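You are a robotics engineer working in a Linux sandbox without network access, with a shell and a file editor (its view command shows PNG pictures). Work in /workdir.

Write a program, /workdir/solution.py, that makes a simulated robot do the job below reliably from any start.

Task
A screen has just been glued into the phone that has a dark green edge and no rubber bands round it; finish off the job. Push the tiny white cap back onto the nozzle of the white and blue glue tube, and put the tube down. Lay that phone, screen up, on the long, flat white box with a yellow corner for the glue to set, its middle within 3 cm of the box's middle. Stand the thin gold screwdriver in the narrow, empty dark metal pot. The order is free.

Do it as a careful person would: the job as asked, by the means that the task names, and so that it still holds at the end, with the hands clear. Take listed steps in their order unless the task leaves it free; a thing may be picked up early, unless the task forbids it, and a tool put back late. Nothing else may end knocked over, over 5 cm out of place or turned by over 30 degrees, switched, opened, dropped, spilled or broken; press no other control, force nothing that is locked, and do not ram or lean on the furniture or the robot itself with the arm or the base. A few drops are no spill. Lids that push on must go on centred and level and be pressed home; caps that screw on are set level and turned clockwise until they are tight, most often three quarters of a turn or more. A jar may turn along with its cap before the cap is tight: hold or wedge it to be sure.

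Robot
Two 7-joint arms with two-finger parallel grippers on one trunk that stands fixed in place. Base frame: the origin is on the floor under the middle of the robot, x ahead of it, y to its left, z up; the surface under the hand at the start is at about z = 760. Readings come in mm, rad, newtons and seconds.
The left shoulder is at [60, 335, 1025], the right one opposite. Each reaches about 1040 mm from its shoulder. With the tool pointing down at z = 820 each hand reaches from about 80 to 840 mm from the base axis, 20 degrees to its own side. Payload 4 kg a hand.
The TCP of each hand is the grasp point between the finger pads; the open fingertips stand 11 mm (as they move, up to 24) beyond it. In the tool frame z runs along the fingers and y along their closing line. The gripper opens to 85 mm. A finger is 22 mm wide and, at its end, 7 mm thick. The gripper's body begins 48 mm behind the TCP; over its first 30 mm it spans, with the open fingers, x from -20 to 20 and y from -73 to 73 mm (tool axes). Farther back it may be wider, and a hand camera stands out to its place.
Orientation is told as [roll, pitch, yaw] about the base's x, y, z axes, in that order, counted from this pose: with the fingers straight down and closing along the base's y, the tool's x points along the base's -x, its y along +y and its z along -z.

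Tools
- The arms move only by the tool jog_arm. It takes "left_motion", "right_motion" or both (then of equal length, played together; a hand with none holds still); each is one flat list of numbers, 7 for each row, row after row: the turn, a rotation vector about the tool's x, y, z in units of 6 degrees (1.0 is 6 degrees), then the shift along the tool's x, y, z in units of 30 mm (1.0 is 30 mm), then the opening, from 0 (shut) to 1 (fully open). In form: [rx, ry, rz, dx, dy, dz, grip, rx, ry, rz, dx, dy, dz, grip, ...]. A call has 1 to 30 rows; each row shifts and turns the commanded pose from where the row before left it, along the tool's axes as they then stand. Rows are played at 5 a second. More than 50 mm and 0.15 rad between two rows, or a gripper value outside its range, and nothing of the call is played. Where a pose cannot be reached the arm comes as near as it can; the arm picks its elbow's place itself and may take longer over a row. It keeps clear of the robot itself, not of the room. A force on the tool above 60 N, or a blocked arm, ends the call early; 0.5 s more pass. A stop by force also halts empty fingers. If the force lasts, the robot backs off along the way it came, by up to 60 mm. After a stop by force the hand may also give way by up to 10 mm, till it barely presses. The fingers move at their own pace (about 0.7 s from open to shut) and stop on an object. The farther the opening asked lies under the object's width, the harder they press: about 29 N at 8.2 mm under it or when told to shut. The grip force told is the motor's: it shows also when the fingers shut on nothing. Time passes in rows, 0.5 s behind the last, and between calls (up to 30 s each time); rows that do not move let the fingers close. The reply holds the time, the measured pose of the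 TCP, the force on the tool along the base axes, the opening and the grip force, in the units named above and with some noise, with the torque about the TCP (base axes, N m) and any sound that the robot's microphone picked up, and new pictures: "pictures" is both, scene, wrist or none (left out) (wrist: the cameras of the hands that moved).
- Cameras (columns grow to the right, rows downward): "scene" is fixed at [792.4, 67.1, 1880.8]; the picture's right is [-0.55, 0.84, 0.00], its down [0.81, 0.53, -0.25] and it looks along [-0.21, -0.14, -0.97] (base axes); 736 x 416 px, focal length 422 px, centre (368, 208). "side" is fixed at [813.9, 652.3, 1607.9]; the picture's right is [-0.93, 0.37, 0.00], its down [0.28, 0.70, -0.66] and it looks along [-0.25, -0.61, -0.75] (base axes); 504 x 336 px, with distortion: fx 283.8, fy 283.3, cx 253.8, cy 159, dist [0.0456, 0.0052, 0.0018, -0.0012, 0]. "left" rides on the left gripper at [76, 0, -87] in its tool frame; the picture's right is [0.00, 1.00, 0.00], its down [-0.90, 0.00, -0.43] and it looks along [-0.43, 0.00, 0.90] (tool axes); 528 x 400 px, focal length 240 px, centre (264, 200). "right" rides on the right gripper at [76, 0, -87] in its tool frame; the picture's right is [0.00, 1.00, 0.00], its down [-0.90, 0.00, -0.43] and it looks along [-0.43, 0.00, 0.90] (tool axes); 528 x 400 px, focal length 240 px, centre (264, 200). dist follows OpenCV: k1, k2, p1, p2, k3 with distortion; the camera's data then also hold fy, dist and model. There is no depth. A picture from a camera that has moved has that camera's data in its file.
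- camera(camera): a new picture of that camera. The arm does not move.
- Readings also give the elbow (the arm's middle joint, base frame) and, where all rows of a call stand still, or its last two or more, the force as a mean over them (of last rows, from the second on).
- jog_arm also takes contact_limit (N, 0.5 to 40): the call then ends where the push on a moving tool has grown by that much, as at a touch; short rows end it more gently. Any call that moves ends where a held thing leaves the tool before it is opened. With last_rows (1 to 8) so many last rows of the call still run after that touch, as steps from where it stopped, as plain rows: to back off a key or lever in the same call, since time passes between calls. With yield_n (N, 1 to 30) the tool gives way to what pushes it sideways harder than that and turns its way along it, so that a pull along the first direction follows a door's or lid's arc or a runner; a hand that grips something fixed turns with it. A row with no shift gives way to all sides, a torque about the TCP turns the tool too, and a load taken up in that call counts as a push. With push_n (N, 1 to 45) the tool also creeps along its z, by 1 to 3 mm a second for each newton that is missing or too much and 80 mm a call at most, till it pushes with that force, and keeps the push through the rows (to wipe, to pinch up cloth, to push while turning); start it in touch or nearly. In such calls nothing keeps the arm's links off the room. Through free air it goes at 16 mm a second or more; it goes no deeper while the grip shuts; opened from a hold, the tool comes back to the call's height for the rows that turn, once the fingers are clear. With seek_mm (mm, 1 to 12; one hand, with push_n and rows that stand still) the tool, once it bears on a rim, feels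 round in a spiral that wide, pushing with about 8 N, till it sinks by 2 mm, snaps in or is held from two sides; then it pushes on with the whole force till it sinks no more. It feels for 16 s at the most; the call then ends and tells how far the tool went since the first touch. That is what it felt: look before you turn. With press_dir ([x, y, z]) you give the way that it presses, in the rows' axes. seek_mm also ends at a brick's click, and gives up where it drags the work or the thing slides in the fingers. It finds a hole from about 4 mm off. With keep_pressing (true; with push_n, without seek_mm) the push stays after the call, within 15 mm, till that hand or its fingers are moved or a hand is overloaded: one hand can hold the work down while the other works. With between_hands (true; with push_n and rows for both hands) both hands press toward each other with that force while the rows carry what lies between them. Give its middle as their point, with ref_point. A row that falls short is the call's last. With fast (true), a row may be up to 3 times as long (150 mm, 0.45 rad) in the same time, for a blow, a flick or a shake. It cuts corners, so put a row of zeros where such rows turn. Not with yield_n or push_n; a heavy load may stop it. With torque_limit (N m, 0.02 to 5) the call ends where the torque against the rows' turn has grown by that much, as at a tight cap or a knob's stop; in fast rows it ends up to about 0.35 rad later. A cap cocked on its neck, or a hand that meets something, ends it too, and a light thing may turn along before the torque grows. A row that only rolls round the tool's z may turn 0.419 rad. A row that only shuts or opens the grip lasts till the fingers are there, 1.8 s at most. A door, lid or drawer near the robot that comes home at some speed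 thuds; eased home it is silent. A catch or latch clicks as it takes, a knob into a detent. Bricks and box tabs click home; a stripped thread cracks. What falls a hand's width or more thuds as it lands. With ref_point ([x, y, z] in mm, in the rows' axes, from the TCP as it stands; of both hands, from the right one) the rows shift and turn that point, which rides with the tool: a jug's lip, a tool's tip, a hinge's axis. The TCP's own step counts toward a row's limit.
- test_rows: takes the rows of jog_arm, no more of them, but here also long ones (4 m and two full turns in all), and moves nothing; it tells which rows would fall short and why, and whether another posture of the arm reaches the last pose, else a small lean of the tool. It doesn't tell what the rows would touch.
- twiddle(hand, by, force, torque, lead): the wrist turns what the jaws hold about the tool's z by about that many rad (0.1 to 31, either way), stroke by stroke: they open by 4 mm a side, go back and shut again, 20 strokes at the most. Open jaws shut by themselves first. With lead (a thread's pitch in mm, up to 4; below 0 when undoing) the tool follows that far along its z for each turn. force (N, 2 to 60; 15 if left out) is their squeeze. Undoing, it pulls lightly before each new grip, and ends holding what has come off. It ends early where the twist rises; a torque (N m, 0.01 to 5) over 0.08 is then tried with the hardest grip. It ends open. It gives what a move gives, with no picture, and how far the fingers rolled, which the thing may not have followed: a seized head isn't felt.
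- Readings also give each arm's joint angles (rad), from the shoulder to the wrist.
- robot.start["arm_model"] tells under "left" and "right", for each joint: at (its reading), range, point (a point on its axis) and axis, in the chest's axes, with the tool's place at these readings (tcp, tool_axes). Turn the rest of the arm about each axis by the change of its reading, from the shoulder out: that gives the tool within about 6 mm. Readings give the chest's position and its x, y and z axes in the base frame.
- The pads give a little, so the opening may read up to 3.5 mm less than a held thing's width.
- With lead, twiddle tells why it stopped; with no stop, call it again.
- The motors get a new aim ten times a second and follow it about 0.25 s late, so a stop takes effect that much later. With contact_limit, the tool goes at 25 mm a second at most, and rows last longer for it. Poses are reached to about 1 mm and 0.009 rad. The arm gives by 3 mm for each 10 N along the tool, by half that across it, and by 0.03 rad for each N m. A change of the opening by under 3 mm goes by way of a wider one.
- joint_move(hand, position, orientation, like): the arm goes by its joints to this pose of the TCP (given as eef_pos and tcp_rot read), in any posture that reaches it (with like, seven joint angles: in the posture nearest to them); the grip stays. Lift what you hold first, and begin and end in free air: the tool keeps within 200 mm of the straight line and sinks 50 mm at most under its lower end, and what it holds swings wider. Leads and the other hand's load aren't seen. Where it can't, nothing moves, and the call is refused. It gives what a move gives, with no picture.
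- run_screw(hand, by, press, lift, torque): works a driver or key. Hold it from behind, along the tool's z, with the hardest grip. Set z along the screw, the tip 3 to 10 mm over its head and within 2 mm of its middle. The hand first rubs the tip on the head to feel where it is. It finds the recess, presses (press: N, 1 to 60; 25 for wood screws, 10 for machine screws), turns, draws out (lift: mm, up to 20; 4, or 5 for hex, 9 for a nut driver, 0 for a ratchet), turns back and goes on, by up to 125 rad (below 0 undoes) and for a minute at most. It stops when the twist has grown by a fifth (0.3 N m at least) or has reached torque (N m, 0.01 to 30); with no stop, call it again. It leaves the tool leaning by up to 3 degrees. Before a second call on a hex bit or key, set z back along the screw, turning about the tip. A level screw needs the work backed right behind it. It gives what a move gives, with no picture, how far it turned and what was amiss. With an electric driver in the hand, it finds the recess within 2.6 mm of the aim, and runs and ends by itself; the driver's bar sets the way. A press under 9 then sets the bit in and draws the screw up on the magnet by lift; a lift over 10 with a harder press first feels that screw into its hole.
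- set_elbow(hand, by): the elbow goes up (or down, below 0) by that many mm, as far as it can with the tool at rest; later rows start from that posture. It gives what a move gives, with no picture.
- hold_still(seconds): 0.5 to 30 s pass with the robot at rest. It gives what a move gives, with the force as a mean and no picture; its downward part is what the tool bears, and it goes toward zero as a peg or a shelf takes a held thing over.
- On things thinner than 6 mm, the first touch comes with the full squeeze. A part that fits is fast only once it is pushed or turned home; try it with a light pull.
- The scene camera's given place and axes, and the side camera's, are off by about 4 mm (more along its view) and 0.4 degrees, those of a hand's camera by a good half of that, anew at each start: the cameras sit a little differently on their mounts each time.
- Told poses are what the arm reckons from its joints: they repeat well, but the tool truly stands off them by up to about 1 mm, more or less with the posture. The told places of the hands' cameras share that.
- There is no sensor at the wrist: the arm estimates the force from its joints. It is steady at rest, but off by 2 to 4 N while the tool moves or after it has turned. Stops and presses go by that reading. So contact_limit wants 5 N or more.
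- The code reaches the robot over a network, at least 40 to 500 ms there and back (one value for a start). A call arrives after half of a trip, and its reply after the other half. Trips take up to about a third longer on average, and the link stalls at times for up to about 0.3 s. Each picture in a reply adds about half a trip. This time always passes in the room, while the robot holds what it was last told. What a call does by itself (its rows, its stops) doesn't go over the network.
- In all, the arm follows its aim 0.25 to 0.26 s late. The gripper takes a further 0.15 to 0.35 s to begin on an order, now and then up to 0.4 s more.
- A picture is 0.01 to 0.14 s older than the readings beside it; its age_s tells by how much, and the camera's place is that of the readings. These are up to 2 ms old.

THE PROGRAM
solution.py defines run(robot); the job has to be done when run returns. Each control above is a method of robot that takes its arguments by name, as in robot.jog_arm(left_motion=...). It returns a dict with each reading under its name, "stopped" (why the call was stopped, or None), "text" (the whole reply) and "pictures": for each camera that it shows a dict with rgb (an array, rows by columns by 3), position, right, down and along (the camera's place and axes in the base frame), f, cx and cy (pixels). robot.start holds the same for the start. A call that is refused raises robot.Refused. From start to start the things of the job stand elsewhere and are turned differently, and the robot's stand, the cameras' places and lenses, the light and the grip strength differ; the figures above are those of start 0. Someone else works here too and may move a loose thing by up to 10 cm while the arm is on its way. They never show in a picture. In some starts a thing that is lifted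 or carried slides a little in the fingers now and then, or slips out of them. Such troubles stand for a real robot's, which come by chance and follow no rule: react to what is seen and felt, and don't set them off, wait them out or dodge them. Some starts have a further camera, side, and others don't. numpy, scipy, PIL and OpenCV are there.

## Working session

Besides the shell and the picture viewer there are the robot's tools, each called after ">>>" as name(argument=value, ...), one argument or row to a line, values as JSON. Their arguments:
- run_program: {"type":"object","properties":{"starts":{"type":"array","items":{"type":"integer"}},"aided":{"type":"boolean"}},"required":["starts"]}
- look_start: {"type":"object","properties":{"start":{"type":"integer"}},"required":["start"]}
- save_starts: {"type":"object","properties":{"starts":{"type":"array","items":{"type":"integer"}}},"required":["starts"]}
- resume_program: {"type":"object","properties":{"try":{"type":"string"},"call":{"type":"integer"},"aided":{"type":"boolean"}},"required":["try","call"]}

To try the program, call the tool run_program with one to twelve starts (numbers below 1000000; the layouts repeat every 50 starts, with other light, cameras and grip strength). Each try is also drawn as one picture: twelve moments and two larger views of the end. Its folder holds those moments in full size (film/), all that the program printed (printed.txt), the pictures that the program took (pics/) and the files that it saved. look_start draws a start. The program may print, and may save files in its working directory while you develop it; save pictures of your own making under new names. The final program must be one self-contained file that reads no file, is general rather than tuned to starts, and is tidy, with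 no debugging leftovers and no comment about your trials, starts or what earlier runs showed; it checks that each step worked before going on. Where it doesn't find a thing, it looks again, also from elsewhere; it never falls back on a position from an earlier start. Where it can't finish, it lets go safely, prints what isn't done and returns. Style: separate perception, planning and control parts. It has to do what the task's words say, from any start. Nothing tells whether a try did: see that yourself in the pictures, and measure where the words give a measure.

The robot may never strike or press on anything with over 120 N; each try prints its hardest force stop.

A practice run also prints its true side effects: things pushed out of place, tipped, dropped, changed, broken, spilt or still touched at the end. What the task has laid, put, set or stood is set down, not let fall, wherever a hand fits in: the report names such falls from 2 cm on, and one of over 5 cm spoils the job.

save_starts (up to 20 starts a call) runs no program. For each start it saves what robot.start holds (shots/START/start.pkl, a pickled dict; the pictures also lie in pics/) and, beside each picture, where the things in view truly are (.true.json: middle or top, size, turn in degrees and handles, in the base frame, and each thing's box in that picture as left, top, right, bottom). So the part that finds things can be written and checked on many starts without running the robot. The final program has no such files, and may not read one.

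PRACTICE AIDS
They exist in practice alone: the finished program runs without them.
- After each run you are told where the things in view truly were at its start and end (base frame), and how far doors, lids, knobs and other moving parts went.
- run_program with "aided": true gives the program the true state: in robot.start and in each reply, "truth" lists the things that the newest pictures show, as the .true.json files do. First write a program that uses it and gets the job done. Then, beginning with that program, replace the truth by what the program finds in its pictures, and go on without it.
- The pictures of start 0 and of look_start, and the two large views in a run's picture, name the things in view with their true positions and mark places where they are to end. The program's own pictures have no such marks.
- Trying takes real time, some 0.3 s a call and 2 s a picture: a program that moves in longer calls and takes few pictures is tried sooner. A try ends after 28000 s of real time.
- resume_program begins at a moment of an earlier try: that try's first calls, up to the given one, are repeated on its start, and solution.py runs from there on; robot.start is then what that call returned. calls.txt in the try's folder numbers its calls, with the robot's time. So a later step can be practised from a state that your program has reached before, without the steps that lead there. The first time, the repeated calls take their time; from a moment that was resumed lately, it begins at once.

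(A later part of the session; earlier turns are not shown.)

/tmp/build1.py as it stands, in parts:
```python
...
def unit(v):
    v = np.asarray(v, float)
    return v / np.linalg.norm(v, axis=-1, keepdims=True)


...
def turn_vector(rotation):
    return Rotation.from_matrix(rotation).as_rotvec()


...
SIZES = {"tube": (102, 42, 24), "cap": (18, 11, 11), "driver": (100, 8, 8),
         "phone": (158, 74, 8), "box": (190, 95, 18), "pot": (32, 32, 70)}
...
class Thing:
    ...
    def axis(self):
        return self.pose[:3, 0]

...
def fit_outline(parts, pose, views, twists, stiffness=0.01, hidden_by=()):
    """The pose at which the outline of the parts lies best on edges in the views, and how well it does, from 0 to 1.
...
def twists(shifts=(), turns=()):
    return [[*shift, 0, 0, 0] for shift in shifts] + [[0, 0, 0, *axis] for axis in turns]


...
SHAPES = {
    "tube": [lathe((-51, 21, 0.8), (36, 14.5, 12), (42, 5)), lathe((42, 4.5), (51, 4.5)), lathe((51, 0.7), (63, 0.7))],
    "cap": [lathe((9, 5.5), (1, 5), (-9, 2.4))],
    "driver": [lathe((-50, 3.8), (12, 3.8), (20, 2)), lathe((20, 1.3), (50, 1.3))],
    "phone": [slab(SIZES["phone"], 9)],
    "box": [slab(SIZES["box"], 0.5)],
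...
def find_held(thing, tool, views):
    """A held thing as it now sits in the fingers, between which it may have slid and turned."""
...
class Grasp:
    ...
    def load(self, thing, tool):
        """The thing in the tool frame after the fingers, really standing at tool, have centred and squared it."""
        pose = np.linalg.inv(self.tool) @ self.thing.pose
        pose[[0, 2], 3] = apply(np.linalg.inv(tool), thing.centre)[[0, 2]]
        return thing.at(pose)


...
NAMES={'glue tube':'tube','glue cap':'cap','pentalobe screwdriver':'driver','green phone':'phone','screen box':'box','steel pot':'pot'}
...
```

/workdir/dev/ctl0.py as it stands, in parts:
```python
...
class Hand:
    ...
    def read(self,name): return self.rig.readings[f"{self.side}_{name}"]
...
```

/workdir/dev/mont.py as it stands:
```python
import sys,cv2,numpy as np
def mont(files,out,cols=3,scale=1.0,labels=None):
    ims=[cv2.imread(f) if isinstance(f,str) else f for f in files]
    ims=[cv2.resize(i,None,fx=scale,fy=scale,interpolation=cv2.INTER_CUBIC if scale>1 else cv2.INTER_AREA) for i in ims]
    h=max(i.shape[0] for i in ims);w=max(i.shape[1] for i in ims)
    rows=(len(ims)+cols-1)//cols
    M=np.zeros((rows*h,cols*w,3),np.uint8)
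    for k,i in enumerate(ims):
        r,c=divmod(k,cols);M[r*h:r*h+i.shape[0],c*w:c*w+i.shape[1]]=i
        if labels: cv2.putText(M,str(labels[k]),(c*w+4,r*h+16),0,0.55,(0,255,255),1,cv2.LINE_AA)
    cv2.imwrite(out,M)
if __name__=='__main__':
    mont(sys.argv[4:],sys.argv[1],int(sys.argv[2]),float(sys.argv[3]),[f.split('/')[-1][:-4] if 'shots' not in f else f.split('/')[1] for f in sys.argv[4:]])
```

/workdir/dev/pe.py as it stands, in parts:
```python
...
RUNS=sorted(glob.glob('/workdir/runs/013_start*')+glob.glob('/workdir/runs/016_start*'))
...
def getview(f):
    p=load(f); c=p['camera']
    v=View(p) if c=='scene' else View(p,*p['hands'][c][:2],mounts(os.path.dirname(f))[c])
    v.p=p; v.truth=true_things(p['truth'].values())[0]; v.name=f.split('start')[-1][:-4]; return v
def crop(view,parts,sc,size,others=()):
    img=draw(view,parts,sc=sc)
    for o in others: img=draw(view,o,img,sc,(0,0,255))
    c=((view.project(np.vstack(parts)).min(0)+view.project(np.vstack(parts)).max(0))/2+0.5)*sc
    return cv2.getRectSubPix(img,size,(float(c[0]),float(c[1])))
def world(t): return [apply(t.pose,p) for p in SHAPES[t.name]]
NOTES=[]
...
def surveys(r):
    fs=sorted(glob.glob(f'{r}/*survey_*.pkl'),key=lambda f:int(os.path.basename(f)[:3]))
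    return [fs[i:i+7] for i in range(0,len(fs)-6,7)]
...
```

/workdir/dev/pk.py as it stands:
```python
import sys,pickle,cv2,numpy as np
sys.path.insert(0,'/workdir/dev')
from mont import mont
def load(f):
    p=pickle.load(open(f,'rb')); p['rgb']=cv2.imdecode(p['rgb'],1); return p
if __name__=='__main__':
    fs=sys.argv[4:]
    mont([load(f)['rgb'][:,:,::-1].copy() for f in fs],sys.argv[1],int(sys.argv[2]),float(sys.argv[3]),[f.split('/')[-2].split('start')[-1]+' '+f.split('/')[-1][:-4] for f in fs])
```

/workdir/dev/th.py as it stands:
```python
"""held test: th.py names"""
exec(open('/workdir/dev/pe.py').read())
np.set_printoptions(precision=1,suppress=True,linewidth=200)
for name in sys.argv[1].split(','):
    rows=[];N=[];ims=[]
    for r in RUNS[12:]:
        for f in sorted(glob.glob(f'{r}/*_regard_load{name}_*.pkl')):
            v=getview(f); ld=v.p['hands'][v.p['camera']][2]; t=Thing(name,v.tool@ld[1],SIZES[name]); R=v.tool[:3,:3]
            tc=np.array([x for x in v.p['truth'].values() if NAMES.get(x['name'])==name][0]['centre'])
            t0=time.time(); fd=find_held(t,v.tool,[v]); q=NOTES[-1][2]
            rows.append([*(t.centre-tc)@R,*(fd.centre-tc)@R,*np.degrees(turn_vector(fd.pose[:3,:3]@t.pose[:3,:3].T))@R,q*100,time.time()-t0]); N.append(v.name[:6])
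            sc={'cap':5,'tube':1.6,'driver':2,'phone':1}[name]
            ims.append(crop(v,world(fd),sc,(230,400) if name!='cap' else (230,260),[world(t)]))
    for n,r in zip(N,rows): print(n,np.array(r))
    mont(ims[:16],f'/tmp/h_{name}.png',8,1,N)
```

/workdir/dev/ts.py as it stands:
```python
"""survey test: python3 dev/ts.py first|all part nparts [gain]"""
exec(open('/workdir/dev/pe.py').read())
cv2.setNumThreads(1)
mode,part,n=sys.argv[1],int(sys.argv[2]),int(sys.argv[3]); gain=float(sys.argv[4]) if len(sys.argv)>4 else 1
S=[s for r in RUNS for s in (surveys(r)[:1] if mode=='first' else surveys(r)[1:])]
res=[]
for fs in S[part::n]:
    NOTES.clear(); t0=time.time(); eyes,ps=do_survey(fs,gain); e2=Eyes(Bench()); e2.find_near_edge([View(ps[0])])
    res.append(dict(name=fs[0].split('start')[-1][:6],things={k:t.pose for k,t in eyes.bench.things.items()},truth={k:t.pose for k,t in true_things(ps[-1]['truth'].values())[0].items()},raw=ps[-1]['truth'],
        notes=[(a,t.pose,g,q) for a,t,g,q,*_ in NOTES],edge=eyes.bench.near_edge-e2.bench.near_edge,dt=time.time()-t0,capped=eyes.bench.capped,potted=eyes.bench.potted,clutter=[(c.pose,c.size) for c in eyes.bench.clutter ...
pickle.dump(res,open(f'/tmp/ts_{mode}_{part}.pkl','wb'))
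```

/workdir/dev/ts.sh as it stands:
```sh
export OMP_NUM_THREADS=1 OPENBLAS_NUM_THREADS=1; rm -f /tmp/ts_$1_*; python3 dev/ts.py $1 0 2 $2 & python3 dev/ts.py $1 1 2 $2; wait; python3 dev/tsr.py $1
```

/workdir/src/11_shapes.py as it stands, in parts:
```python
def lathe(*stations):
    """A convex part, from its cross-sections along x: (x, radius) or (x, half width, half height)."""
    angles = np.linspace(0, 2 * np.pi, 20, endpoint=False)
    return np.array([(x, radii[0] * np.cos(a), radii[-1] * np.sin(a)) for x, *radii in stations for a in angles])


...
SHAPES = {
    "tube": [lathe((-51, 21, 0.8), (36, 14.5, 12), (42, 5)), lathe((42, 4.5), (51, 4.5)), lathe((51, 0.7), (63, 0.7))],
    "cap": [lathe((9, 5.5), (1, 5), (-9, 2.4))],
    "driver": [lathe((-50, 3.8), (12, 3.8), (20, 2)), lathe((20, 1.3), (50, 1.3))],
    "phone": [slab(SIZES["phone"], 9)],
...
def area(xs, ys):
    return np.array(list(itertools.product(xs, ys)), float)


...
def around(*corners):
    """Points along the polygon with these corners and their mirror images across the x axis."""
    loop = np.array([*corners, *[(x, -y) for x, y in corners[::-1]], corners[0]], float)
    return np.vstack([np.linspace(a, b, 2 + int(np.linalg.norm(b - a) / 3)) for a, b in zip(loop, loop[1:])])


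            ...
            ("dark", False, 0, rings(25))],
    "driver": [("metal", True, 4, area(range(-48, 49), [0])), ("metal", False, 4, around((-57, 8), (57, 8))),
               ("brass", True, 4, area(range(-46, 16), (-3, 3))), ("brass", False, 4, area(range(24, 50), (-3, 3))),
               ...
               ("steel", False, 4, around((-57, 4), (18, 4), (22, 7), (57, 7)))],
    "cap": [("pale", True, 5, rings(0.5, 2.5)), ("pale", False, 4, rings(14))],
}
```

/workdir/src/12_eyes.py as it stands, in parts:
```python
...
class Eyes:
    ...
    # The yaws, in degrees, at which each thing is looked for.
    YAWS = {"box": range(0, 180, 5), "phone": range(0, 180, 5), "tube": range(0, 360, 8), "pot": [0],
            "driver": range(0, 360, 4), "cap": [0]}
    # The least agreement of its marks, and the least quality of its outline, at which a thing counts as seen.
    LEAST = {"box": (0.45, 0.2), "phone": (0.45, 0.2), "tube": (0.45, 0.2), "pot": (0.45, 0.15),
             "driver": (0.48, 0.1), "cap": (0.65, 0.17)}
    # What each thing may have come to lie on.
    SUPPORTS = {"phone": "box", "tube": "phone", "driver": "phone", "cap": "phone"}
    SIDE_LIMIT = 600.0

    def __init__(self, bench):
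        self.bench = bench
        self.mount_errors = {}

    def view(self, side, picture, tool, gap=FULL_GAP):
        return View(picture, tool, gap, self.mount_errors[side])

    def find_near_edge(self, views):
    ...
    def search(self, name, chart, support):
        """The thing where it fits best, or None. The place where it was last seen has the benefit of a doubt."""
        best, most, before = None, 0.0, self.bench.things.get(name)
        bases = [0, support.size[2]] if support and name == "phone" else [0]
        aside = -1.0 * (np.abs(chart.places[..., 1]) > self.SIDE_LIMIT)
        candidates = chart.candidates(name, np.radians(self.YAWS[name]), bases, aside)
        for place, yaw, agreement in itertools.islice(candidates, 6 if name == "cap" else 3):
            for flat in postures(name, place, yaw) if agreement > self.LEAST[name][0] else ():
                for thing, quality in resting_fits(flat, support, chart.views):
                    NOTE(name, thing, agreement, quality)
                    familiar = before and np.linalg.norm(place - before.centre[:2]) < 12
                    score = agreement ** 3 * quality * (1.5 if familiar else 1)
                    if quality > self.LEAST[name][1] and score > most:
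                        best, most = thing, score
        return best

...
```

View /tmp/m.png

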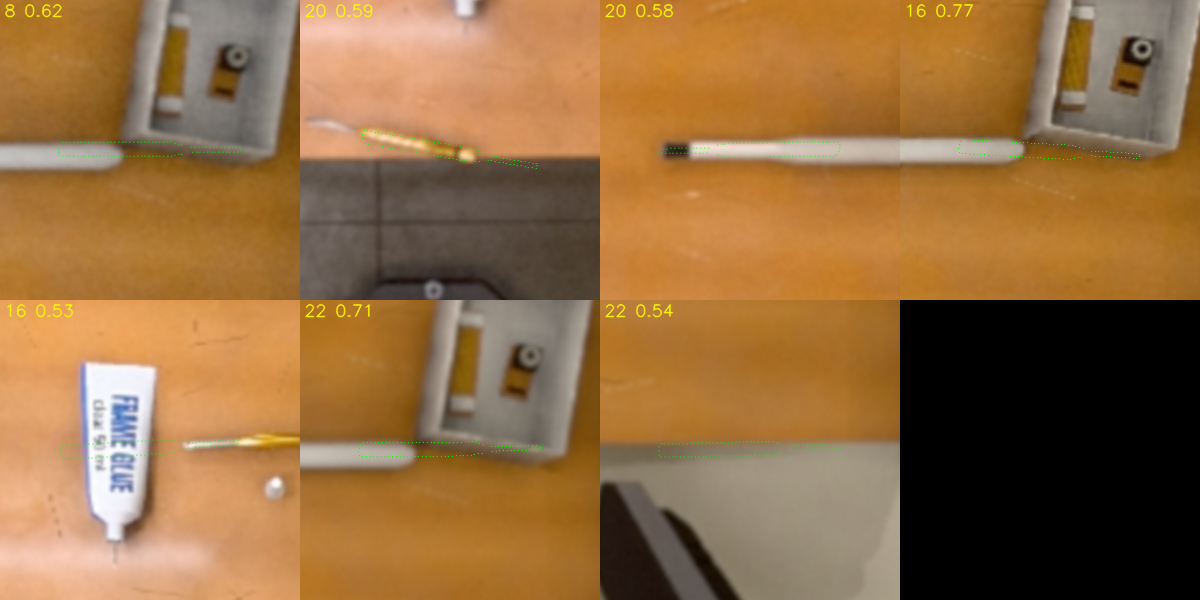

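```bash
cd /workdir; python3 - <<'E'
import re
p='src/11_shapes.py'; s=open(p).read()
old=s[s.index('    "driver": [("metal"'):s.index('    "cap": [("pale", True, 5')]
new='''    "driver": [("brass", True, 4, area(range(-46, 16), (-3, 3))), ("brass", False, 4, area(range(24, 50), (-3, 3))),
               ("metal", True, 4, area(range(-48, 49), [0])), ("metal", False, 4, around((-57, 8), (57, 8))),
               ("steel", True, 4, area(range(23, 48), [0])),
               ("steel", False, 4, around((-57, 4), (18, 4), (22, 7), (57, 7)))],
'''
s=s.replace(old,new); open(p,'w').write(s)
p='src/12_eyes.py'; s=open(p).read()
s=s.replace("aside = -1.0 * (np.abs(chart.places[..., 1]) > self.SIDE_LIMIT)","aside = -np.interp(np.abs(chart.places[..., 1]), [350, 550, 620], [0, 0.12, 0.6])")
s=s.replace("    SIDE_LIMIT = 600.0\n","")
open(p,'w').write(s)
E
cat > /tmp/a.py <<'E'
exec(open('/workdir/dev/pe.py').read())
np.set_printoptions(precision=2,suppress=True,linewidth=200)
# measure the outline offsets of held caps at the true centre
D=[]
for r in RUNS[12:]:
    for f in sorted(glob.glob(f'{r}/*_regard_loadcap_*.pkl')):
        v=getview(f); ld=v.p['hands'][v.p['camera']][2]; t=Thing('cap',v.tool@ld[1],SIZES['cap'])
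        tr=[x for x in v.p['truth'].values() if NAMES.get(x['name'])=='cap'][0]
        D.append((v,t,np.array(tr['centre']))); print(v.name[:6],tr['centre'],tr['tilt'],(np.array(tr['centre'])-t.centre)@v.tool[:3,:3], ld[1][:3,3].round(1), ld[1][:3,0].round(2))
def score(st):
    out=[]
    for v,t,c in D:
        x,y,z=v.tool[:3,:3].T; up=np.cross(y,unit(c-v.position))
        pose,q=fit_outline([lathe(*st)],t.pose,[v],twists([3*up,2*y]),stiffness=0)
        out.append([q,(pose[:3,3]-t.centre)@up,(pose[:3,3]-t.centre)@y])
    return np.array(out)
for st in [((9,5.5),(1,5),(-9,2.4)),((9,5.5),(1,5),(-9,2.0)),((9,5.5),(1,5),(-8,2.4)),((9,5.5),(1,5),(-8,2.0)),((9,5.5),(1,5),(-7.5,2.2)),((9.5,5.5),(1,5),(-8,2.2)),((10,5.5),(2,5),(-8,2.2)),((9,5.5),(2,5),(-7,2.2))]:
    o=score(st); print(st,o.mean(0),o.std(0))
E
python3 /tmp/a.py
```

```text
10/013 [631.0, -251.0, 804.0] 0 [-0.14  0.11  0.  ] [-0.1  0.  18.6] [0. 0. 1.]
10/025 [646.0, -211.0, 804.0] 0 [-0.3   0.74  0.2 ] [-0.4  0.  18.6] [0. 0. 1.]
12/013 [631.0, -250.0, 804.0] 0 [ 0.5  -0.12 -0.1 ] [ 0.1  0.  18.2] [0. 0. 1.]
13/013 [680.0, -201.0, 804.0] 0 [-0.6   0.37 -0.3 ] [-0.2  0.  18.5] [0. 0. 1.]
16/013 [730.0, -151.0, 804.0] 0 [0.05 0.5  0.61] [ 0.1  0.  19.5] [-0.09  0.    1.  ]
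17/013 [680.0, -201.0, 804.0] 0 [0.53 0.24 0.15] [-0.2  0.  19. ] [-0.09 -0.    1.  ]
18/013 [679.0, -200.0, 804.0] 0 [-0.3   0.36 -0.1 ] [-0.7  0.  18.3] [0. 0. 1.]
19/013 [680.0, -200.0, 804.0] 0 [ 0.1  -0.06  0.1 ] [ 0.  0. 18.] [0. 0. 1.]
2/013_ [730.0, -201.0, 805.0] 0 [ 0.1   0.37 -0.1 ] [ 0.   0.  17.5] [0. 0. 1.]
20/013 [630.0, -200.0, 804.0] 0 [-0.6   0.25 -0.3 ] [ 0.3  0.  19.1] [0. 0. 1.]
20/015 [630.0, -201.0, 804.0] 2 [-0.26  0.66 -0.4 ] [ 0.3  0.  19.1] [0. 0. 1.]
22/013 [680.0, -150.0, 804.0] 1 [-0.2  -0.16  0.2 ] [-0.3  0.  17.8] [0. 0. 1.]
24/013 [679.0, -200.0, 805.0] 1 [-0.6  -0.26  0.  ] [-0.4  0.  17.9] [0. 0. 1.]
6/013_ [630.0, -249.0, 804.0] 0 [ 0.01 -0.74 -0.1 ] [-0.1  0.  18.6] [0. 0. 1.]
((9, 5.5), (1, 5), (-9, 2.4)) [ 0.31  1.36 -0.11] [0.03 0.51 0.34]
((9, 5.5), (1, 5), (-9, 2.0)) [ 0.33  0.84 -0.12] [0.03 0.45 0.34]
((9, 5.5), (1, 5), (-8, 2.4)) [ 0.33  0.76 -0.15] [0.03 0.42 0.34]
((9, 5.5), (1, 5), (-8, 2.0)) [ 0.34  0.4  -0.14] [0.03 0.42 0.32]
((9, 5.5), (1, 5), (-7.5, 2.2)) [ 0.34  0.39 -0.11] [0.03 0.41 0.36]
((9.5, 5.5), (1, 5), (-8, 2.2)) [ 0.33  0.51 -0.14] [0.03 0.41 0.35]
((10, 5.5), (2, 5), (-8, 2.2)) [ 0.32  0.47 -0.12] [0.03 0.43 0.34]
((9, 5.5), (2, 5), (-7, 2.2)) [ 0.34  0.18 -0.11] [0.02 0.39 0.31]
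```

```bash
cd /workdir; sed -i 's/"cap": \[lathe((9, 5.5), (1, 5), (-9, 2.4))\]/"cap": [lathe((9, 5.5), (2, 5), (-7.6, 2.1))]/' src/11_shapes.py; python3 dev/th.py tube,driver,phone; cat > /tmp/a.py <<'E'
exec(open('/workdir/dev/pe.py').read())
np.set_printoptions(precision=1,suppress=True,linewidth=200)
for r in RUNS[12:]:
    for f in sorted(glob.glob(f'{r}/*_regard_loadtube_*.pkl')):
        p=load(f); T,g,ld=p['hands']['left']; t=Thing('tube',T@ld[1],SIZES['tube'])
        tr=[x for x in p['truth'].values() if NAMES.get(x['name'])=='tube'][0]
        print(f[-36:-22],{k:v for k,v in tr.items() if k not in('name','box')},np.degrees(np.arcsin(t.axis[2])).round(1),np.degrees(t.yaw).round(1),g)
E
python3 /tmp/a.py
```

```text
10/026 [-0.4 -0.5  0.   1.3 -1.5 -0.1  0.   3.1 -0.4 39.9  0.1]
12/014 [-0.3 -0.9  0.3  1.4 -1.   0.3  0.   3.  -0.8 35.3  0.1]
13/014 [-1.3 -0.4 -0.3 -0.2 -1.9 -1.2  0.   3.  -0.4 35.4  0.1]
16/014 [-0.6 -0.9  0.6 -1.7  0.3 -1.1  0.   2.8 -0.2 37.5  0.1]
17/014 [-0.8 -0.4 -0.2 -1.  -2.3  0.2  0.   3.6 -0.4 34.6  0.1]
18/014 [-1.9  0.6 -0.3 -1.8 -0.2 -1.7  0.   3.  -0.4 43.4  0.1]
19/014 [-0.7  0.2 -0.1  2.2  1.1 -0.6  0.   2.8 -0.  35.2  0.1]
2/014_ [-0.6 -0.2 -0.2 -0.5 -0.7 -0.6 -0.   1.6  0.2 36.   0.1]
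20/014 [-0.1 -0.5 -0.4 -0.5 -0.1 -1.2 -0.   2.2  0.2 41.2  0.1]
20/016 [-1.3 -1.  -4.5 -1.  -0.3 -1.1 -0.   0.8  2.1 38.5  0.1]
22/014 [ 1.3 -0.4 -1.2 -0.3 -1.7 -0.4  0.   3.   0.9 41.4  0.1]
24/014 [-0.6 -0.3  0.5 -1.7 -0.2 -0.7 -0.   2.8 -0.5 41.9  0.1]
6/014_ [ 0.1 -0.9 -0.2 -0.7 -0.  -0.2 -0.   1.6  1.1 35.7  0.1]
10/031 [-1.   0.7  0.2 -0.4 -0.1  4.3  0.  -1.3  0.  20.7  0. ]
10/033 [-0.3  1.1 -0.5  0.2  0.2  3.8  0.  -1.4  0.  19.8  0. ]
12/021 [-0.  -0.6  0.1  1.6 -0.8  2.8  0.   0.4  0.  18.2  0. ]
12/023 [ 0.5 -0.5  0.   0.  -0.8  4.4 -0.  -1.5 -0.  18.5  0. ]
13/021 [ 0.2 -0.6 -0.8 -0.2 -0.   3.7 -0.  -1.5 -0.  22.8  0. ]
13/023 [ 0.8 -0.5 -0.5  0.2  0.2  3.6  0.  -1.6  0.  21.7  0. ]
16/019 [-0.5  0.3 -2.   0.3  0.2  2.7 -0.  -1.  -0.  20.4  0. ]
16/021 [ 0.1 -0.  -1.7  3.4 -0.4  0.3  0.   1.   0.  19.1  0. ]
17/019 [-0.2 -0.6  0.3  0.3  1.2  2.7  0.   0.1  0.  22.4  0. ]
17/021 [ 0.6  0.1 -0.2  0.8  1.7  2.6  0.  -0.5  0.  22.   0. ]
18/019 [-1.3  1.7 -0.8 -1.9  0.5  2.2  0.  -1.9  0.  22.1  0. ]
18/021 [-1.2  1.  -0.9 -1.   0.1 -0.  -0.   1.2 -0.  22.4  0. ]
19/021 [-0.3 -0.2 -0.   0.5 -1.4  0.  -0.  -0.5 -0.  29.3  0. ]
19/023 [-0.1 -0.4  0.4  1.4 -1.3  4.2  0.  -2.   0.  30.1  0. ]
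2/019_ [ 0.7  0.4 -0.3  0.5  0.6  2.2  0.  -0.2  0.  20.2  0. ]
2/021_ [-0.5  0.2  0.2 -0.6  0.6  2.8  0.  -0.8  0.  18.2  0. ]
20/021 [-1.   0.8 -0.5  1.2  1.5  3.1  0.   0.2  0.  18.5  0. ]
20/023 [-1.1  0.1 -1.  -0.4  0.9 -0.1  0.   0.5  0.  18.   0. ]
22/019 [ 1.  -0.2 -0.8  0.8  0.7  3.9 -0.  -2.2 -0.  19.1  0. ]
22/021 [ 1.1 -0.3 -0.5  0.7  0.4  4.1 -0.  -2.  -0.  19.8  0. ]
24/019 [ 1.  -0.4 -0.1  1.3  0.5  3.5  0.  -1.   0.  20.7  0. ]
24/021 [ 0.6 -0.6 -0.   1.9  0.6  3.  -0.  -0.9 -0.  20.8  0. ]
6/019_ [-0.8  0.3 -2.2 -0.4  0.3 -2.2  0.   0.2  0.  19.2  0. ]
6/021_ [-0.6 -0.  -2.1  0.1  0.1  3.5 -0.  -1.3 -0.  21.1  0. ]
10/038 [ 2.9  0.  -6.3 -1.1  1.5 -4.  -0.  -1.   0.  39.1  0. ]
12/037 [ 0.9 -0.1  0.6 -0.5  0.8  4.9 -0.  -0.6  0.  51.1  0. ]
13/036 [ 0.9  0.2  0.1 -1.  -0.9  2.2 -0.  -0.1  0.  52.5  0. ]
17/026 [-0.2 -0.5 -0.  -2.7 -1.3  3.9  0.  -0.8 -0.  51.2  0. ]
18/026 [ 0.9  0.1 -2.7  1.2  0.6  0.5  0.  -0.4 -0.  59.6  0. ]
19/037 [ 0.1 -0.7  0.1 -1.   0.7  2.8  0.  -0.5 -0.  60.7  0. ]
2/033_ [ 3.3 -0.7 -3.1 -1.6 -0.3  3.1 -0.  -0.7  0.  57.8  0. ]
20/028 [-0.4 -0.2  0.7 -1.5  0.1  3.1 -0.  -0.4 -0.  48.6  0. ]
22/026 [-1.   0.2  0.3 -1.7 -0.2  4.2  0.  -0.8 -0.  59.9  0. ]
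24/033 [-0.5  0.2 -0.4  0.8  0.9  3.6 -0.  -1.1  0.  56.   0. ]
6/041_ [ 0.8  0.9  0.2 -0.5  0.3  2.7  0.  -0.4 -0.  51.4  0. ]
start10/026_re {'centre': [638.0, 35.0, 820.0], 'size': [42.0, 24.0, 102.0], 'yaw': -4.0, 'tilt': 60, 'foot_top_z': [782.0, 858.0]} 30.0 -90.1 34.8
start12/014_re {'centre': [638.0, 34.0, 820.0], 'size': [42.0, 24.0, 102.0], 'yaw': -3.0, 'tilt': 60, 'foot_top_z': [782.0, 857.0]} 29.9 -90.0 34.3
start13/014_re {'centre': [687.0, 35.0, 819.0], 'size': [42.0, 24.0, 102.0], 'yaw': -4.0, 'tilt': 60, 'foot_top_z': [782.0, 857.0]} 30.1 -90.0 34.8
start16/014_re {'centre': [688.0, 35.0, 820.0], 'size': [42.0, 24.0, 102.0], 'yaw': -4.0, 'tilt': 61, 'foot_top_z': [782.0, 857.0]} 29.8 -90.1 34.7
start17/014_re {'centre': [688.0, 35.0, 819.0], 'size': [42.0, 24.0, 102.0], 'yaw': -3.0, 'tilt': 60, 'foot_top_z': [781.0, 857.0]} 30.1 -90.0 34.8
start18/014_re {'centre': [687.0, 36.0, 819.0], 'size': [42.0, 24.0, 102.0], 'yaw': -4.0, 'tilt': 61, 'foot_top_z': [781.0, 856.0]} 29.8 -90.1 34.8
start19/014_re {'centre': [687.0, 35.0, 819.0], 'size': [42.0, 24.0, 102.0], 'yaw': -3.0, 'tilt': 60, 'foot_top_z': [781.0, 856.0]} 29.8 -90.0 34.8
_start2/014_re {'centre': [688.0, 95.0, 820.0], 'size': [42.0, 24.0, 102.0], 'yaw': -4.0, 'tilt': 61, 'foot_top_z': [782.0, 858.0]} 29.9 -90.2 34.5
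start20/014_re {'centre': [638.0, 34.0, 819.0], 'size': [42.0, 24.0, 102.0], 'yaw': -4.0, 'tilt': 60, 'foot_top_z': [782.0, 857.0]} 30.2 -90.3 34.6
start20/016_re {'centre': [638.0, 35.0, 814.0], 'size': [42.0, 24.0, 102.0], 'yaw': -7.0, 'tilt': 57, 'foot_top_z': [774.0, 854.0]} 30.3 -90.1 32.7
start22/014_re {'centre': [687.0, 33.0, 818.0], 'size': [42.0, 24.0, 102.0], 'yaw': -3.0, 'tilt': 60, 'foot_top_z': [782.0, 855.0]} 29.9 -89.8 34.3
start24/014_re {'centre': [688.0, 35.0, 820.0], 'size': [42.0, 24.0, 102.0], 'yaw': -4.0, 'tilt': 60, 'foot_top_z': [782.0, 858.0]} 30.1 -89.8 35.0
_start6/014_re {'centre': [639.0, 34.0, 819.0], 'size': [42.0, 24.0, 102.0], 'yaw': -6.0, 'tilt': 60, 'foot_top_z': [781.0, 857.0]} 29.7 -90.1 34.0
```

```bash
cd /workdir; cat > /tmp/a.py <<'E'
exec(open('/workdir/dev/pe.py').read())
np.set_printoptions(precision=1,suppress=True,linewidth=200)
def data(name):
    D=[]
    for r in RUNS[12:]:
        for f in sorted(glob.glob(f'{r}/*_regard_load{name}_*.pkl')):
            if 'start20/016' in f: continue
            v=getview(f); ld=v.p['hands'][v.p['camera']][2]; t=Thing(name,v.tool@ld[1],SIZES[name])
            D.append((v,t))
    return D
def test(name,shapes):
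    D=data(name)
    for lab,sh in shapes:
        SHAPES[name]=sh; o=[]
        for v,t in D:
            fd=find_held(t,v.tool,[v]); R=v.tool[:3,:3]
            o.append([*(fd.front-t.front)@t.pose[:3,:3],*np.degrees(turn_vector(fd.pose[:3,:3]@t.pose[:3,:3].T))@R[:,1:],NOTES[-1][2]*100])
        print(name,lab,np.mean(o,0),np.std(o,0),np.abs(o).max(0))
test('cap',[('now',SHAPES['cap'])])
test('tube',[((w,s,x),[lathe((x, w, 0.8), (36, s, 12), (42, 5)), lathe((42, 4.5), (51, 4.5)), lathe((51, 0.7), (63, 0.7))]) for w,s,x in((21,14.5,-51),(21.5,14.5,-51),(22,14.5,-51),(20.5,14.5,-51),(21.5,14,-51),(21.5,13.5,-51),(21.5,14,-52),(21,13.5,-51))])
test('driver',[((e,r),[lathe((-50, e),(-48,r), (12, r), (20, 2)), lathe((20, 1.3), (50, 1.3))]) for e,r in((3.8,3.8),(2.5,3.8),(2.5,3.5),(1.5,3.6))])
E
python3 /tmp/a.py
```

```text
cap now [ 0.5  0.1 -0.1 -0.5  0.  34.6] [0.8 0.3 0.5 0.7 0.  2.8] [ 1.7  0.7  1.2  1.5  0.  42.3]
tube (21, 14.5, -51) [-0.  -0.2 -1.9  2.7 -0.1 38.1] [1.3 1.  0.9 0.6 0.6 3.1] [ 2.5  2.   3.9  3.6  1.1 43.4]
tube (21.5, 14.5, -51) [-0.4 -0.3 -0.7  1.   0.  38.4] [1.2 1.1 0.8 0.5 0.5 3. ] [ 2.8  2.2  2.6  1.7  1.1 43.6]
tube (22, 14.5, -51) [-0.9 -0.2  0.1 -0.5 -0.  38.4] [1.2 1.1 0.9 0.5 0.6 3.1] [ 3.   2.1  2.1  1.5  1.1 43.5]
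tube (20.5, 14.5, -51) [ 0.2 -0.2 -2.7  4.1 -0.  37.1] [1.4 1.  1.1 1.2 0.6 3. ] [ 2.3  2.   4.7  5.   1.1 42. ]
tube (21.5, 14, -51) [-0.3 -0.3 -0.7  1.3  0.  38.1] [1.2 1.  0.9 0.6 0.6 2.9] [ 2.8  2.1  3.   1.9  1.3 42.7]
tube (21.5, 13.5, -51) [-0.2 -0.3 -0.6  1.7  0.  36.5] [1.3 1.  0.9 0.7 0.5 2.6] [ 2.7  2.2  2.8  2.5  1.1 40.3]
tube (21.5, 14, -52) [ 0.5 -0.2 -2.3  2.  -0.1 37.5] [1.3 1.  1.  0.6 0.5 2.9] [ 2.1  1.9  4.5  3.3  1.1 42. ]
tube (21, 13.5, -51) [ 0.1 -0.3 -1.6  3.1  0.1 35.7] [1.4 1.  1.3 1.6 0.6 2.4] [ 2.3  2.2  3.4  4.7  1.1 39.2]
driver (3.8, 3.8) [ 1.9 -0.1 -3.2 -0.8  0.  21. ] [0.9 0.9 2.2 1.  0.  3. ] [ 3.9  1.7  6.1  2.2  0.  30.1]
driver (2.5, 3.8) [ 1.3 -0.1 -2.4 -0.4  0.  21. ] [1.1 0.9 2.4 0.9 0.  3. ] [ 3.5  1.7  6.5  2.2  0.  30. ]
driver (2.5, 3.5) [ 1.5 -0.1 -1.1 -0.   0.  20.7] [1.2 0.8 2.7 1.2 0.  2.4] [ 3.6  1.7  5.6  2.8  0.  27.6]
driver (1.5, 3.6) [ 1.2 -0.1 -1.6 -0.3  0.  21. ] [1.1 0.8 2.2 0.9 0.  2.8] [ 3.6  1.7  5.   2.2  0.  29.7]
```

```bash
cd /workdir; grep -H -B1 "RECOVER" runs/013_*/log.txt runs/016_*/log.txt | grep -v '^--' | cut -c1-230 | sed 's/runs\///; s/\/log.txt//' | head -70
```

```text
013_start14-  146 hold_still
013_start14:RECOVER the fingers did not close on the driver
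013_start14-  193 hold_still
013_start14:RECOVER the fingers did not close on the driver
013_start14-  242 hold_still
013_start14:RECOVER the fingers did not close on the driver
013_start14-  335 l jog_ [730.2 231.  827.5] gap 0.0 F [5.8, 1.1, 2.2] q [-0.1  0.8 -0.4  1.8 -0.6 -0.4  0.8]  [phone [-26.  14.  42.] y-13.0 t0] stopped in row 13 (left hand): the held thing left the tool; the comman
013_start14:RECOVER the phone is not in the fingers
013_start14-  384 l jog_ [710.7 367.7 820.7] gap 36.9 F [-1.6, -0.2, 0.5] q [-0.2  1.  -0.3  0.9  0.3  1.2 -0.6]  [phone [-7. 13. 30.] y27.0 t16] stopped in row 9 (left hand): the held thing left the tool; the command
013_start14:RECOVER the phone is not in the fingers
013_start14-  432 l jog_ [715.7 354.  805.3] gap 85.3 F [-1.4, -0.3, -3.0] q [-0.   1.   0.1  0.9 -0.1  1.2 -0.4] 
013_start14:RECOVER the fingers did not close on the phone
013_start14-  478 hold_still
013_start14:RECOVER the fingers did not close on the driver
013_start14-LAY_PHONE 
013_start14:RECOVER the phone is out of reach
013_start14-LAY_PHONE 
013_start14:RECOVER the phone is out of reach
013_start14-LAY_PHONE 
013_start14:RECOVER the phone is out of reach
013_start23-  71 r jog_ [ 730.  -200.6  823. ] gap 0.0 F [-1.7, -1.5, -0.7] q [ 0.1  1.1 -0.3  0.7  0.3  1.3 -0.3]  [tube [ 1. -0.  0.] y-7.0 t45] [cap [13. 43. 39.] y-119.0 t93] heard: thud stopped in row 7 (right ha
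013_start23:RECOVER the cap is not in the fingers
013_start23-  256 r jog_ [676.2 -91.5 942.3] gap 10.4 F [-0.7, -0.6, -0.9] q [-0.3  1.2 -0.4  1.4 -1.4  1.3 -0.8]  [tube [ 0.  0. -0.] y-5.0 t44] [cap [ 1. -0. -0.] y172.0 t125]
013_start23:RECOVER the cap would not snap onto the nozzle
013_start23-  378 r jog_ [680.9 -78.6 930.8] gap 0.0 F [1.5, -0.3, -4.3] q [-0.3  1.3 -0.4  1.4 -1.5  1.3 -0.7]  [tube [ 0. -1.  1.] y10.0 t45]
013_start23:RECOVER the cap is not in the fingers
013_start23-MOVED phone [789.  56. 764.] [778. -28. 764.]
013_start23:RECOVER the phone is not where it was
013_start23-  637 r jog_ [779.2 -27.2 814.8] gap 0.0 F [-0.2, -1.4, -0.5] q [ 0.2  1.2 -0.3  0.7  0.1  1.   0.5]  [phone [-12.  -0.  33.] y-130.0 t0] stopped in row 7 (right hand): the held thing left the tool; the co
013_start23:RECOVER the phone is not in the fingers
013_start23-  1008 r jog_ [677.9 -91.3 937.9] gap 10.0 F [0.7, -0.4, -1.5] q [-0.4  1.3 -0.5  1.4 -1.4  1.3 -0.7]  [tube [-0.  0.  1.] y-12.0 t15] [cap [-2. -0. -1.] y-116.0 t124]
013_start23:RECOVER the cap would not snap onto the nozzle
013_start23-  1110 l jog_ [ 732.9 -111.1  823.4] gap 34.8 F [-1.0, 1.0, -3.6] q [ 0.8  1.2  0.3  0.8  0.1  0.8 -0.8]  [tube [ 0. -0. -0.] y-90.0 t84]
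013_start23:RECOVER there is no place for the two hands to meet
013_start23-  1169 l jog_ [ 733.7 -111.1  823.2] gap 34.4 F [1.2, -1.2, -2.2] q [ 0.7  1.2 -0.1  0.8  0.5  0.9 -1. ]  [tube [ 0. -0. -1.] y-90.0 t84]
013_start23:RECOVER there is no place for the two hands to meet
013_start27-  67 r jog_ [ 699.9 -171.3  844.5] gap 0.0 F [-0.6, -0.8, -0.1] q [ 0.1  1.2 -0.2  0.5  0.1  1.6 -0.6]  [tube [-1.  0. -0.] y-7.0 t45] [cap [15. 91. 49.] y-154.0 t55] stopped in row 6 (right hand): the hel
013_start27:RECOVER the cap is not in the fingers
013_start27-MOVED cap [722. -90. 765.] [718. -94. 765.]
013_start27:RECOVER the cap is not where it was
013_start27-  266 r jog_ [709.5 -97.9 785.9] gap 33.9 F [0.3, 0.1, -0.7] q [ 0.2  0.9 -0.2  1.8  0.  -0.3  0.2]  [tube [-0. -1. -0.] y4.0 t45]
013_start27:RECOVER the fingers did not close on the cap
013_start27-  451 l jog_ [ 734.  -111.5  823.1] gap 34.6 F [-2.8, -1.1, 0.0] q [ 0.9  1.2  0.5  0.8 -0.2  0.8 -0.7]  [tube [ 0. -1.  0.] y-89.0 t84]
013_start27:RECOVER there is no place for the two hands to meet
013_start27-  504 l jog_ [ 733.7 -112.2  822.4] gap 34.6 F [-2.9, 4.4, -1.5] q [ 0.8  1.2  0.3  0.7  0.1  0.9 -0.8]  [tube [ 0.  0. -1.] y-89.0 t84]
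013_start27:RECOVER there is no place for the two hands to meet
013_start27-  551 l jog_ [ 734.5 -111.8  822.6] gap 34.9 F [-0.4, -1.9, -0.6] q [ 0.7  1.2 -0.1  0.7  0.6  0.9 -1. ]  [tube [ 0. -0. -1.] y-88.0 t84]
013_start27:RECOVER there is no place for the two hands to meet
013_start34-MOVED phone [697.  79. 764.] [670. 154. 764.]
013_start34:RECOVER the phone is not where it was
013_start8-  85 r jog_ [ 629.8 -150.   818.5] gap 0.0 F [-1.7, -0.3, 0.7] q [ 0.3  0.9 -0.   1.2  0.   1.  -0.3]  [tube [ 0.  1. -0.] y-4.0 t60] [cap [  9. -35.  34.] y92.0 t107] stopped in row 6 (right hand): the hel
013_start8:RECOVER the cap is not in the fingers
013_start8-  154 r jog_ [ 642.5 -115.3  787. ] gap 34.3 F [1.1, 2.1, 0.1] q [ 0.2  1.3 -0.4  0.6  0.3  1.6 -0.4] 
013_start8:RECOVER the fingers did not close on the cap
013_start8-  229 l jog_ [ 634.6 -116.7  787.1] gap 34.0 F [0.3, 0.3, -1.0] q [ 0.6  1.3 -0.5  0.6  0.6  1.3  1.9] 
013_start8:RECOVER the fingers did not close on the cap
013_start8-MOVED cap [652.  30. 765.] [652.  28. 765.]
013_start8:RECOVER the cap is not where it was
013_start8-  563 r jog_ [644.2  30.5 786.3] gap 33.7 F [-2.3, 1.1, 1.2] q [ 1.   1.   0.4  1.4  0.6  0.5 -1.6]  [tube [ 1. -0.  1.] y5.0 t45]
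013_start8:RECOVER the fingers did not close on the cap
013_start8-  638 l jog_ [651.8  30.9 785. ] gap 33.7 F [-0.7, 0.0, -0.2] q [ 0.3  1.2 -0.6  0.9  0.6  1.3  0.5] 
013_start8:RECOVER the fingers did not close on the cap
016_start10-  81 r jog_ [ 633.2 -152.4  861.5] gap 0.0 F [-0.6, 3.4, 0.8] q [-0.4  1.  -0.8  1.3  0.1  0.9 -0.1]  [tube [1. 0. 0.] y-4.0 t60] [cap [13. 96. 26.] y-64.0 t11] heard: thud stopped in row 9 (right hand): t
016_start10:RECOVER the cap is not in the fingers
016_start12-  210 l jog_ [691.7 -36.7 812.9] gap 0.8 F [0.9, -0.1, 0.5] q [ 0.3  1.2 -0.5  0.6  0.3  1.2  1. ]  [phone [-9. -0. 34.] y-89.0 t0] stopped in row 7 (left hand): the held thing left the tool; the commanded
016_start12:RECOVER the phone is not in the fingers
016_start13-MOVED phone [617.  63. 764.] [695.   1. 764.]
016_start13:RECOVER the phone is not where it was
016_start16-  185 l jog_ [797.7 332.6 825.2] gap 0.0 F [0.2, 1.8, 1.0] q [ 0.3  1.2  0.4  0.7  0.1  1.2 -1.3]  [phone [-127.  -34.  -19.] y-97.0 t14] stopped in row 9 (left hand): the held thing left the tool; the com
016_start16:RECOVER the phone is not in the fingers
```

```bash
cd /workdir; python3 - <<'E'
p='src/11_shapes.py'; s=open(p).read()
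s=s.replace("lathe((-51, 21, 0.8), (36, 14.5, 12)","lathe((-51, 21.8, 0.8), (36, 14.5, 12)")
s=s.replace("lathe((-50, 3.8), (12, 3.8), (20, 2))","lathe((-50, 2), (-48, 3.6), (12, 3.6), (20, 2))")
open(p,'w').write(s)
E
time sh dev/ts.sh all 2>&1 | tail -20
```

```text
68 surveys; time 12.1 edge [-4, -2, 0, 2, 4, 6, 8, 10]
tube 68 err [ 0.3 -0.3  0.  -0.1] [0.9 1.1 0.  0.6] true min/med [0.86 0.32] [0.89 0.4 ] false [(0.64, 0.17, '23/064', [765, 122, 773]), (0.65, 0.21, '23/034', [688, -15, 768])]
cap 21 err [-0.2 -0.1 -0.3  0. ] [0.8 1.  0.1 0. ] true min/med [0.78 0.32] [0.94 0.43] false [(0.72, 0.21, '8/029_', [791, 2, 765]), (0.78, 0.19, '8/055_', [790, 8, 765])]
    BAD 4 23/129 unstowed; 23/149 unstowed; 23/104 missed [ 765. -467.  765.]; 23/140 unstowed
driver 18 err [ 0.2 -0.8  0.   0. ] [1.2 1.3 0.  1.1] true min/med [0.61 0.21] [0.73 0.24] false [(0.5, 0.14, '27/011', [619, -546, 764]), (0.61, 0.12, '24/024', [570, -550, 764])]
    BAD 53 11/028 unstowed; 14/101 unstowed; 15/022 unstowed; 21/024 unstowed; 23/073 unstowed; 23/097 unstowed; 23/129 unstowed; 23/149 unstowed; 27/049 unstowed; 27/073 unstowed
phone 66 err [0.1 0.  0.  0. ] [1.3 1.  0.1 0.8] true min/med [0.63 0.31] [0.89 0.48] false [(0.69, 0.32, '2/035_', [861, 452, 782]), (0.72, 0.3, '23/034', [891, 72, 764])]
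    BAD 2 10/042 [ 5. -1.  0.] -1 up00; 7/028_ [5. 0. 0.] 0 up00
box 68 err [0.9 0.2 0.  0.2] [1.  0.8 0.  0.4] true min/med [0.58 0.27] [0.9  0.38] false [(0.65, 0.25, '10/042', [765, 308, 769]), (0.75, 0.24, '10/014', [769, 308, 769])]
pot 67 err [ 0.2 -0.8  0.   0. ] [1.2 1.  0.  0. ] true min/med [0.68 0.23] [0.82 0.35] false [(0.64, 0.31, '14/052', [668, -376, 795]), (0.65, 0.32, '6/025_', [619, -376, 795])]
    BAD 1 10/014 [ 81. -32.   0.] 0 up00
23/047 [635 283] [87 13]; 23/047 [696 103] [13 42]; 23/097 [637 282] [85 13]; 23/149 [635 282] [85 13]; 14/036 [584 283] [83 11]; 14/070 [585 283] [87 13]; 14/108 [585 285] [83 13]; 27/034 [636 285] [83 15]; 27/082 [636 285] [83 15]; 10/014 [ 537 -342] [37 17]; 16/026 [714 156] [51 11]; 6/043_ [534 265] [39 11]; 6/043_ [534 307] [39 11]; Counter({'watch': 67, 'parts': 53, 'brush': 51, None: 13})
on yes [(0.55, '14/101'), (0.6, '14/043'), (0.61, '14/061'), (0.62, '14/018')] no [(0.19, '8/055_'), (0.24, '27/023'), (0.26, '27/049'), (0.27, '27/034')]
in yes [] no []
real	6m52.477s
user	13m28.005s
sys	0m6.068s
```

```bash
cd /workdir; cat > /tmp/a.py <<'E'
exec(open('/workdir/dev/pe.py').read())
R=[r for f in sorted(glob.glob(f'/tmp/ts_all_*.pkl')) for r in pickle.load(open(f,'rb'))]
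ims=[];N=[]
def views(r):
    s,k=r['name'].split('/'); run=[x for x in RUNS if x.endswith('start'+s)][0]
    return [getview(f) for fs in surveys(run) if os.path.basename(fs[0])[:3]==k[:3] for f in fs[1:]]
def show(r,n,p,lab):
    v=min(views(r),key=lambda v:np.linalg.norm(v.position-p[:3,3]))
    ims.append(crop(v,world(Thing(n,p,SIZES[n])),2.5,(300,300))); N.append(r['name']+lab)
for r in R:
    if r['name'] in('10/014',):
        print(r['truth']['pot'][:3,3],[(p[:3,3].round(),g,q) for a,p,g,q in r['notes'] if a=='pot'])
        show(r,'pot',r['truth']['pot'],' true'); show(r,'pot',r['things']['pot'],' found')
    if r['name'] in('23/129','23/104'): print(r['truth']['cap'][:3,3]); show(r,'cap',r['truth']['cap'],' true')
    if r['truth']['driver'][2,3]>800 and 'driver' in r['things']: print(r['name'],r['things']['driver'][:3,3].round()); show(r,'driver',r['things']['driver'],' false')
    if r['name'] in('14/061','14/070','16/026'): show(r,'phone',r['things']['phone'],''); print(r['name'],np.degrees(np.arccos(r['things']['phone'][2,2])),r['things']['phone'][:3,3].round(),[ (t['centre'],t['tilt']) for t in r['raw'].values() if t['name']=='green phone'])
mont(ims,'/tmp/m.png',5,1,N)
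E
python3 /tmp/a.py
```

```text
14/061 14.747897856135214 [710. 352. 779.] [([711.0, 353.0, 779.0], 16)]
[ 579. -171.  860.]
14/070 8.537736462515939e-07 [734. 314. 764.] [([735.0, 314.0, 764.0], 0)]
[ 765. -467.  765.]
27/064 [ 619. -548.  764.]
7/028_ [ 517. -534.  764.]
[ 539. -342.  795.] [(array([ 527., -342.,  795.]), np.float64(0.9128016829490662), np.float64(0.14095211394725402)), (array([ 620., -374.,  795.]), np.float64(0.6242626755714417), np.float64(0.2932485756895091)), (array([ 534., -368.,  795.]), np.float64(0.4725824526309967), np.float64(0.16303728966817368))]
16/026 13.157066346554359 [714. 236. 774.] [([713.0, 236.0, 774.0], 14)]
24/024 [ 570. -550.  764.]
```

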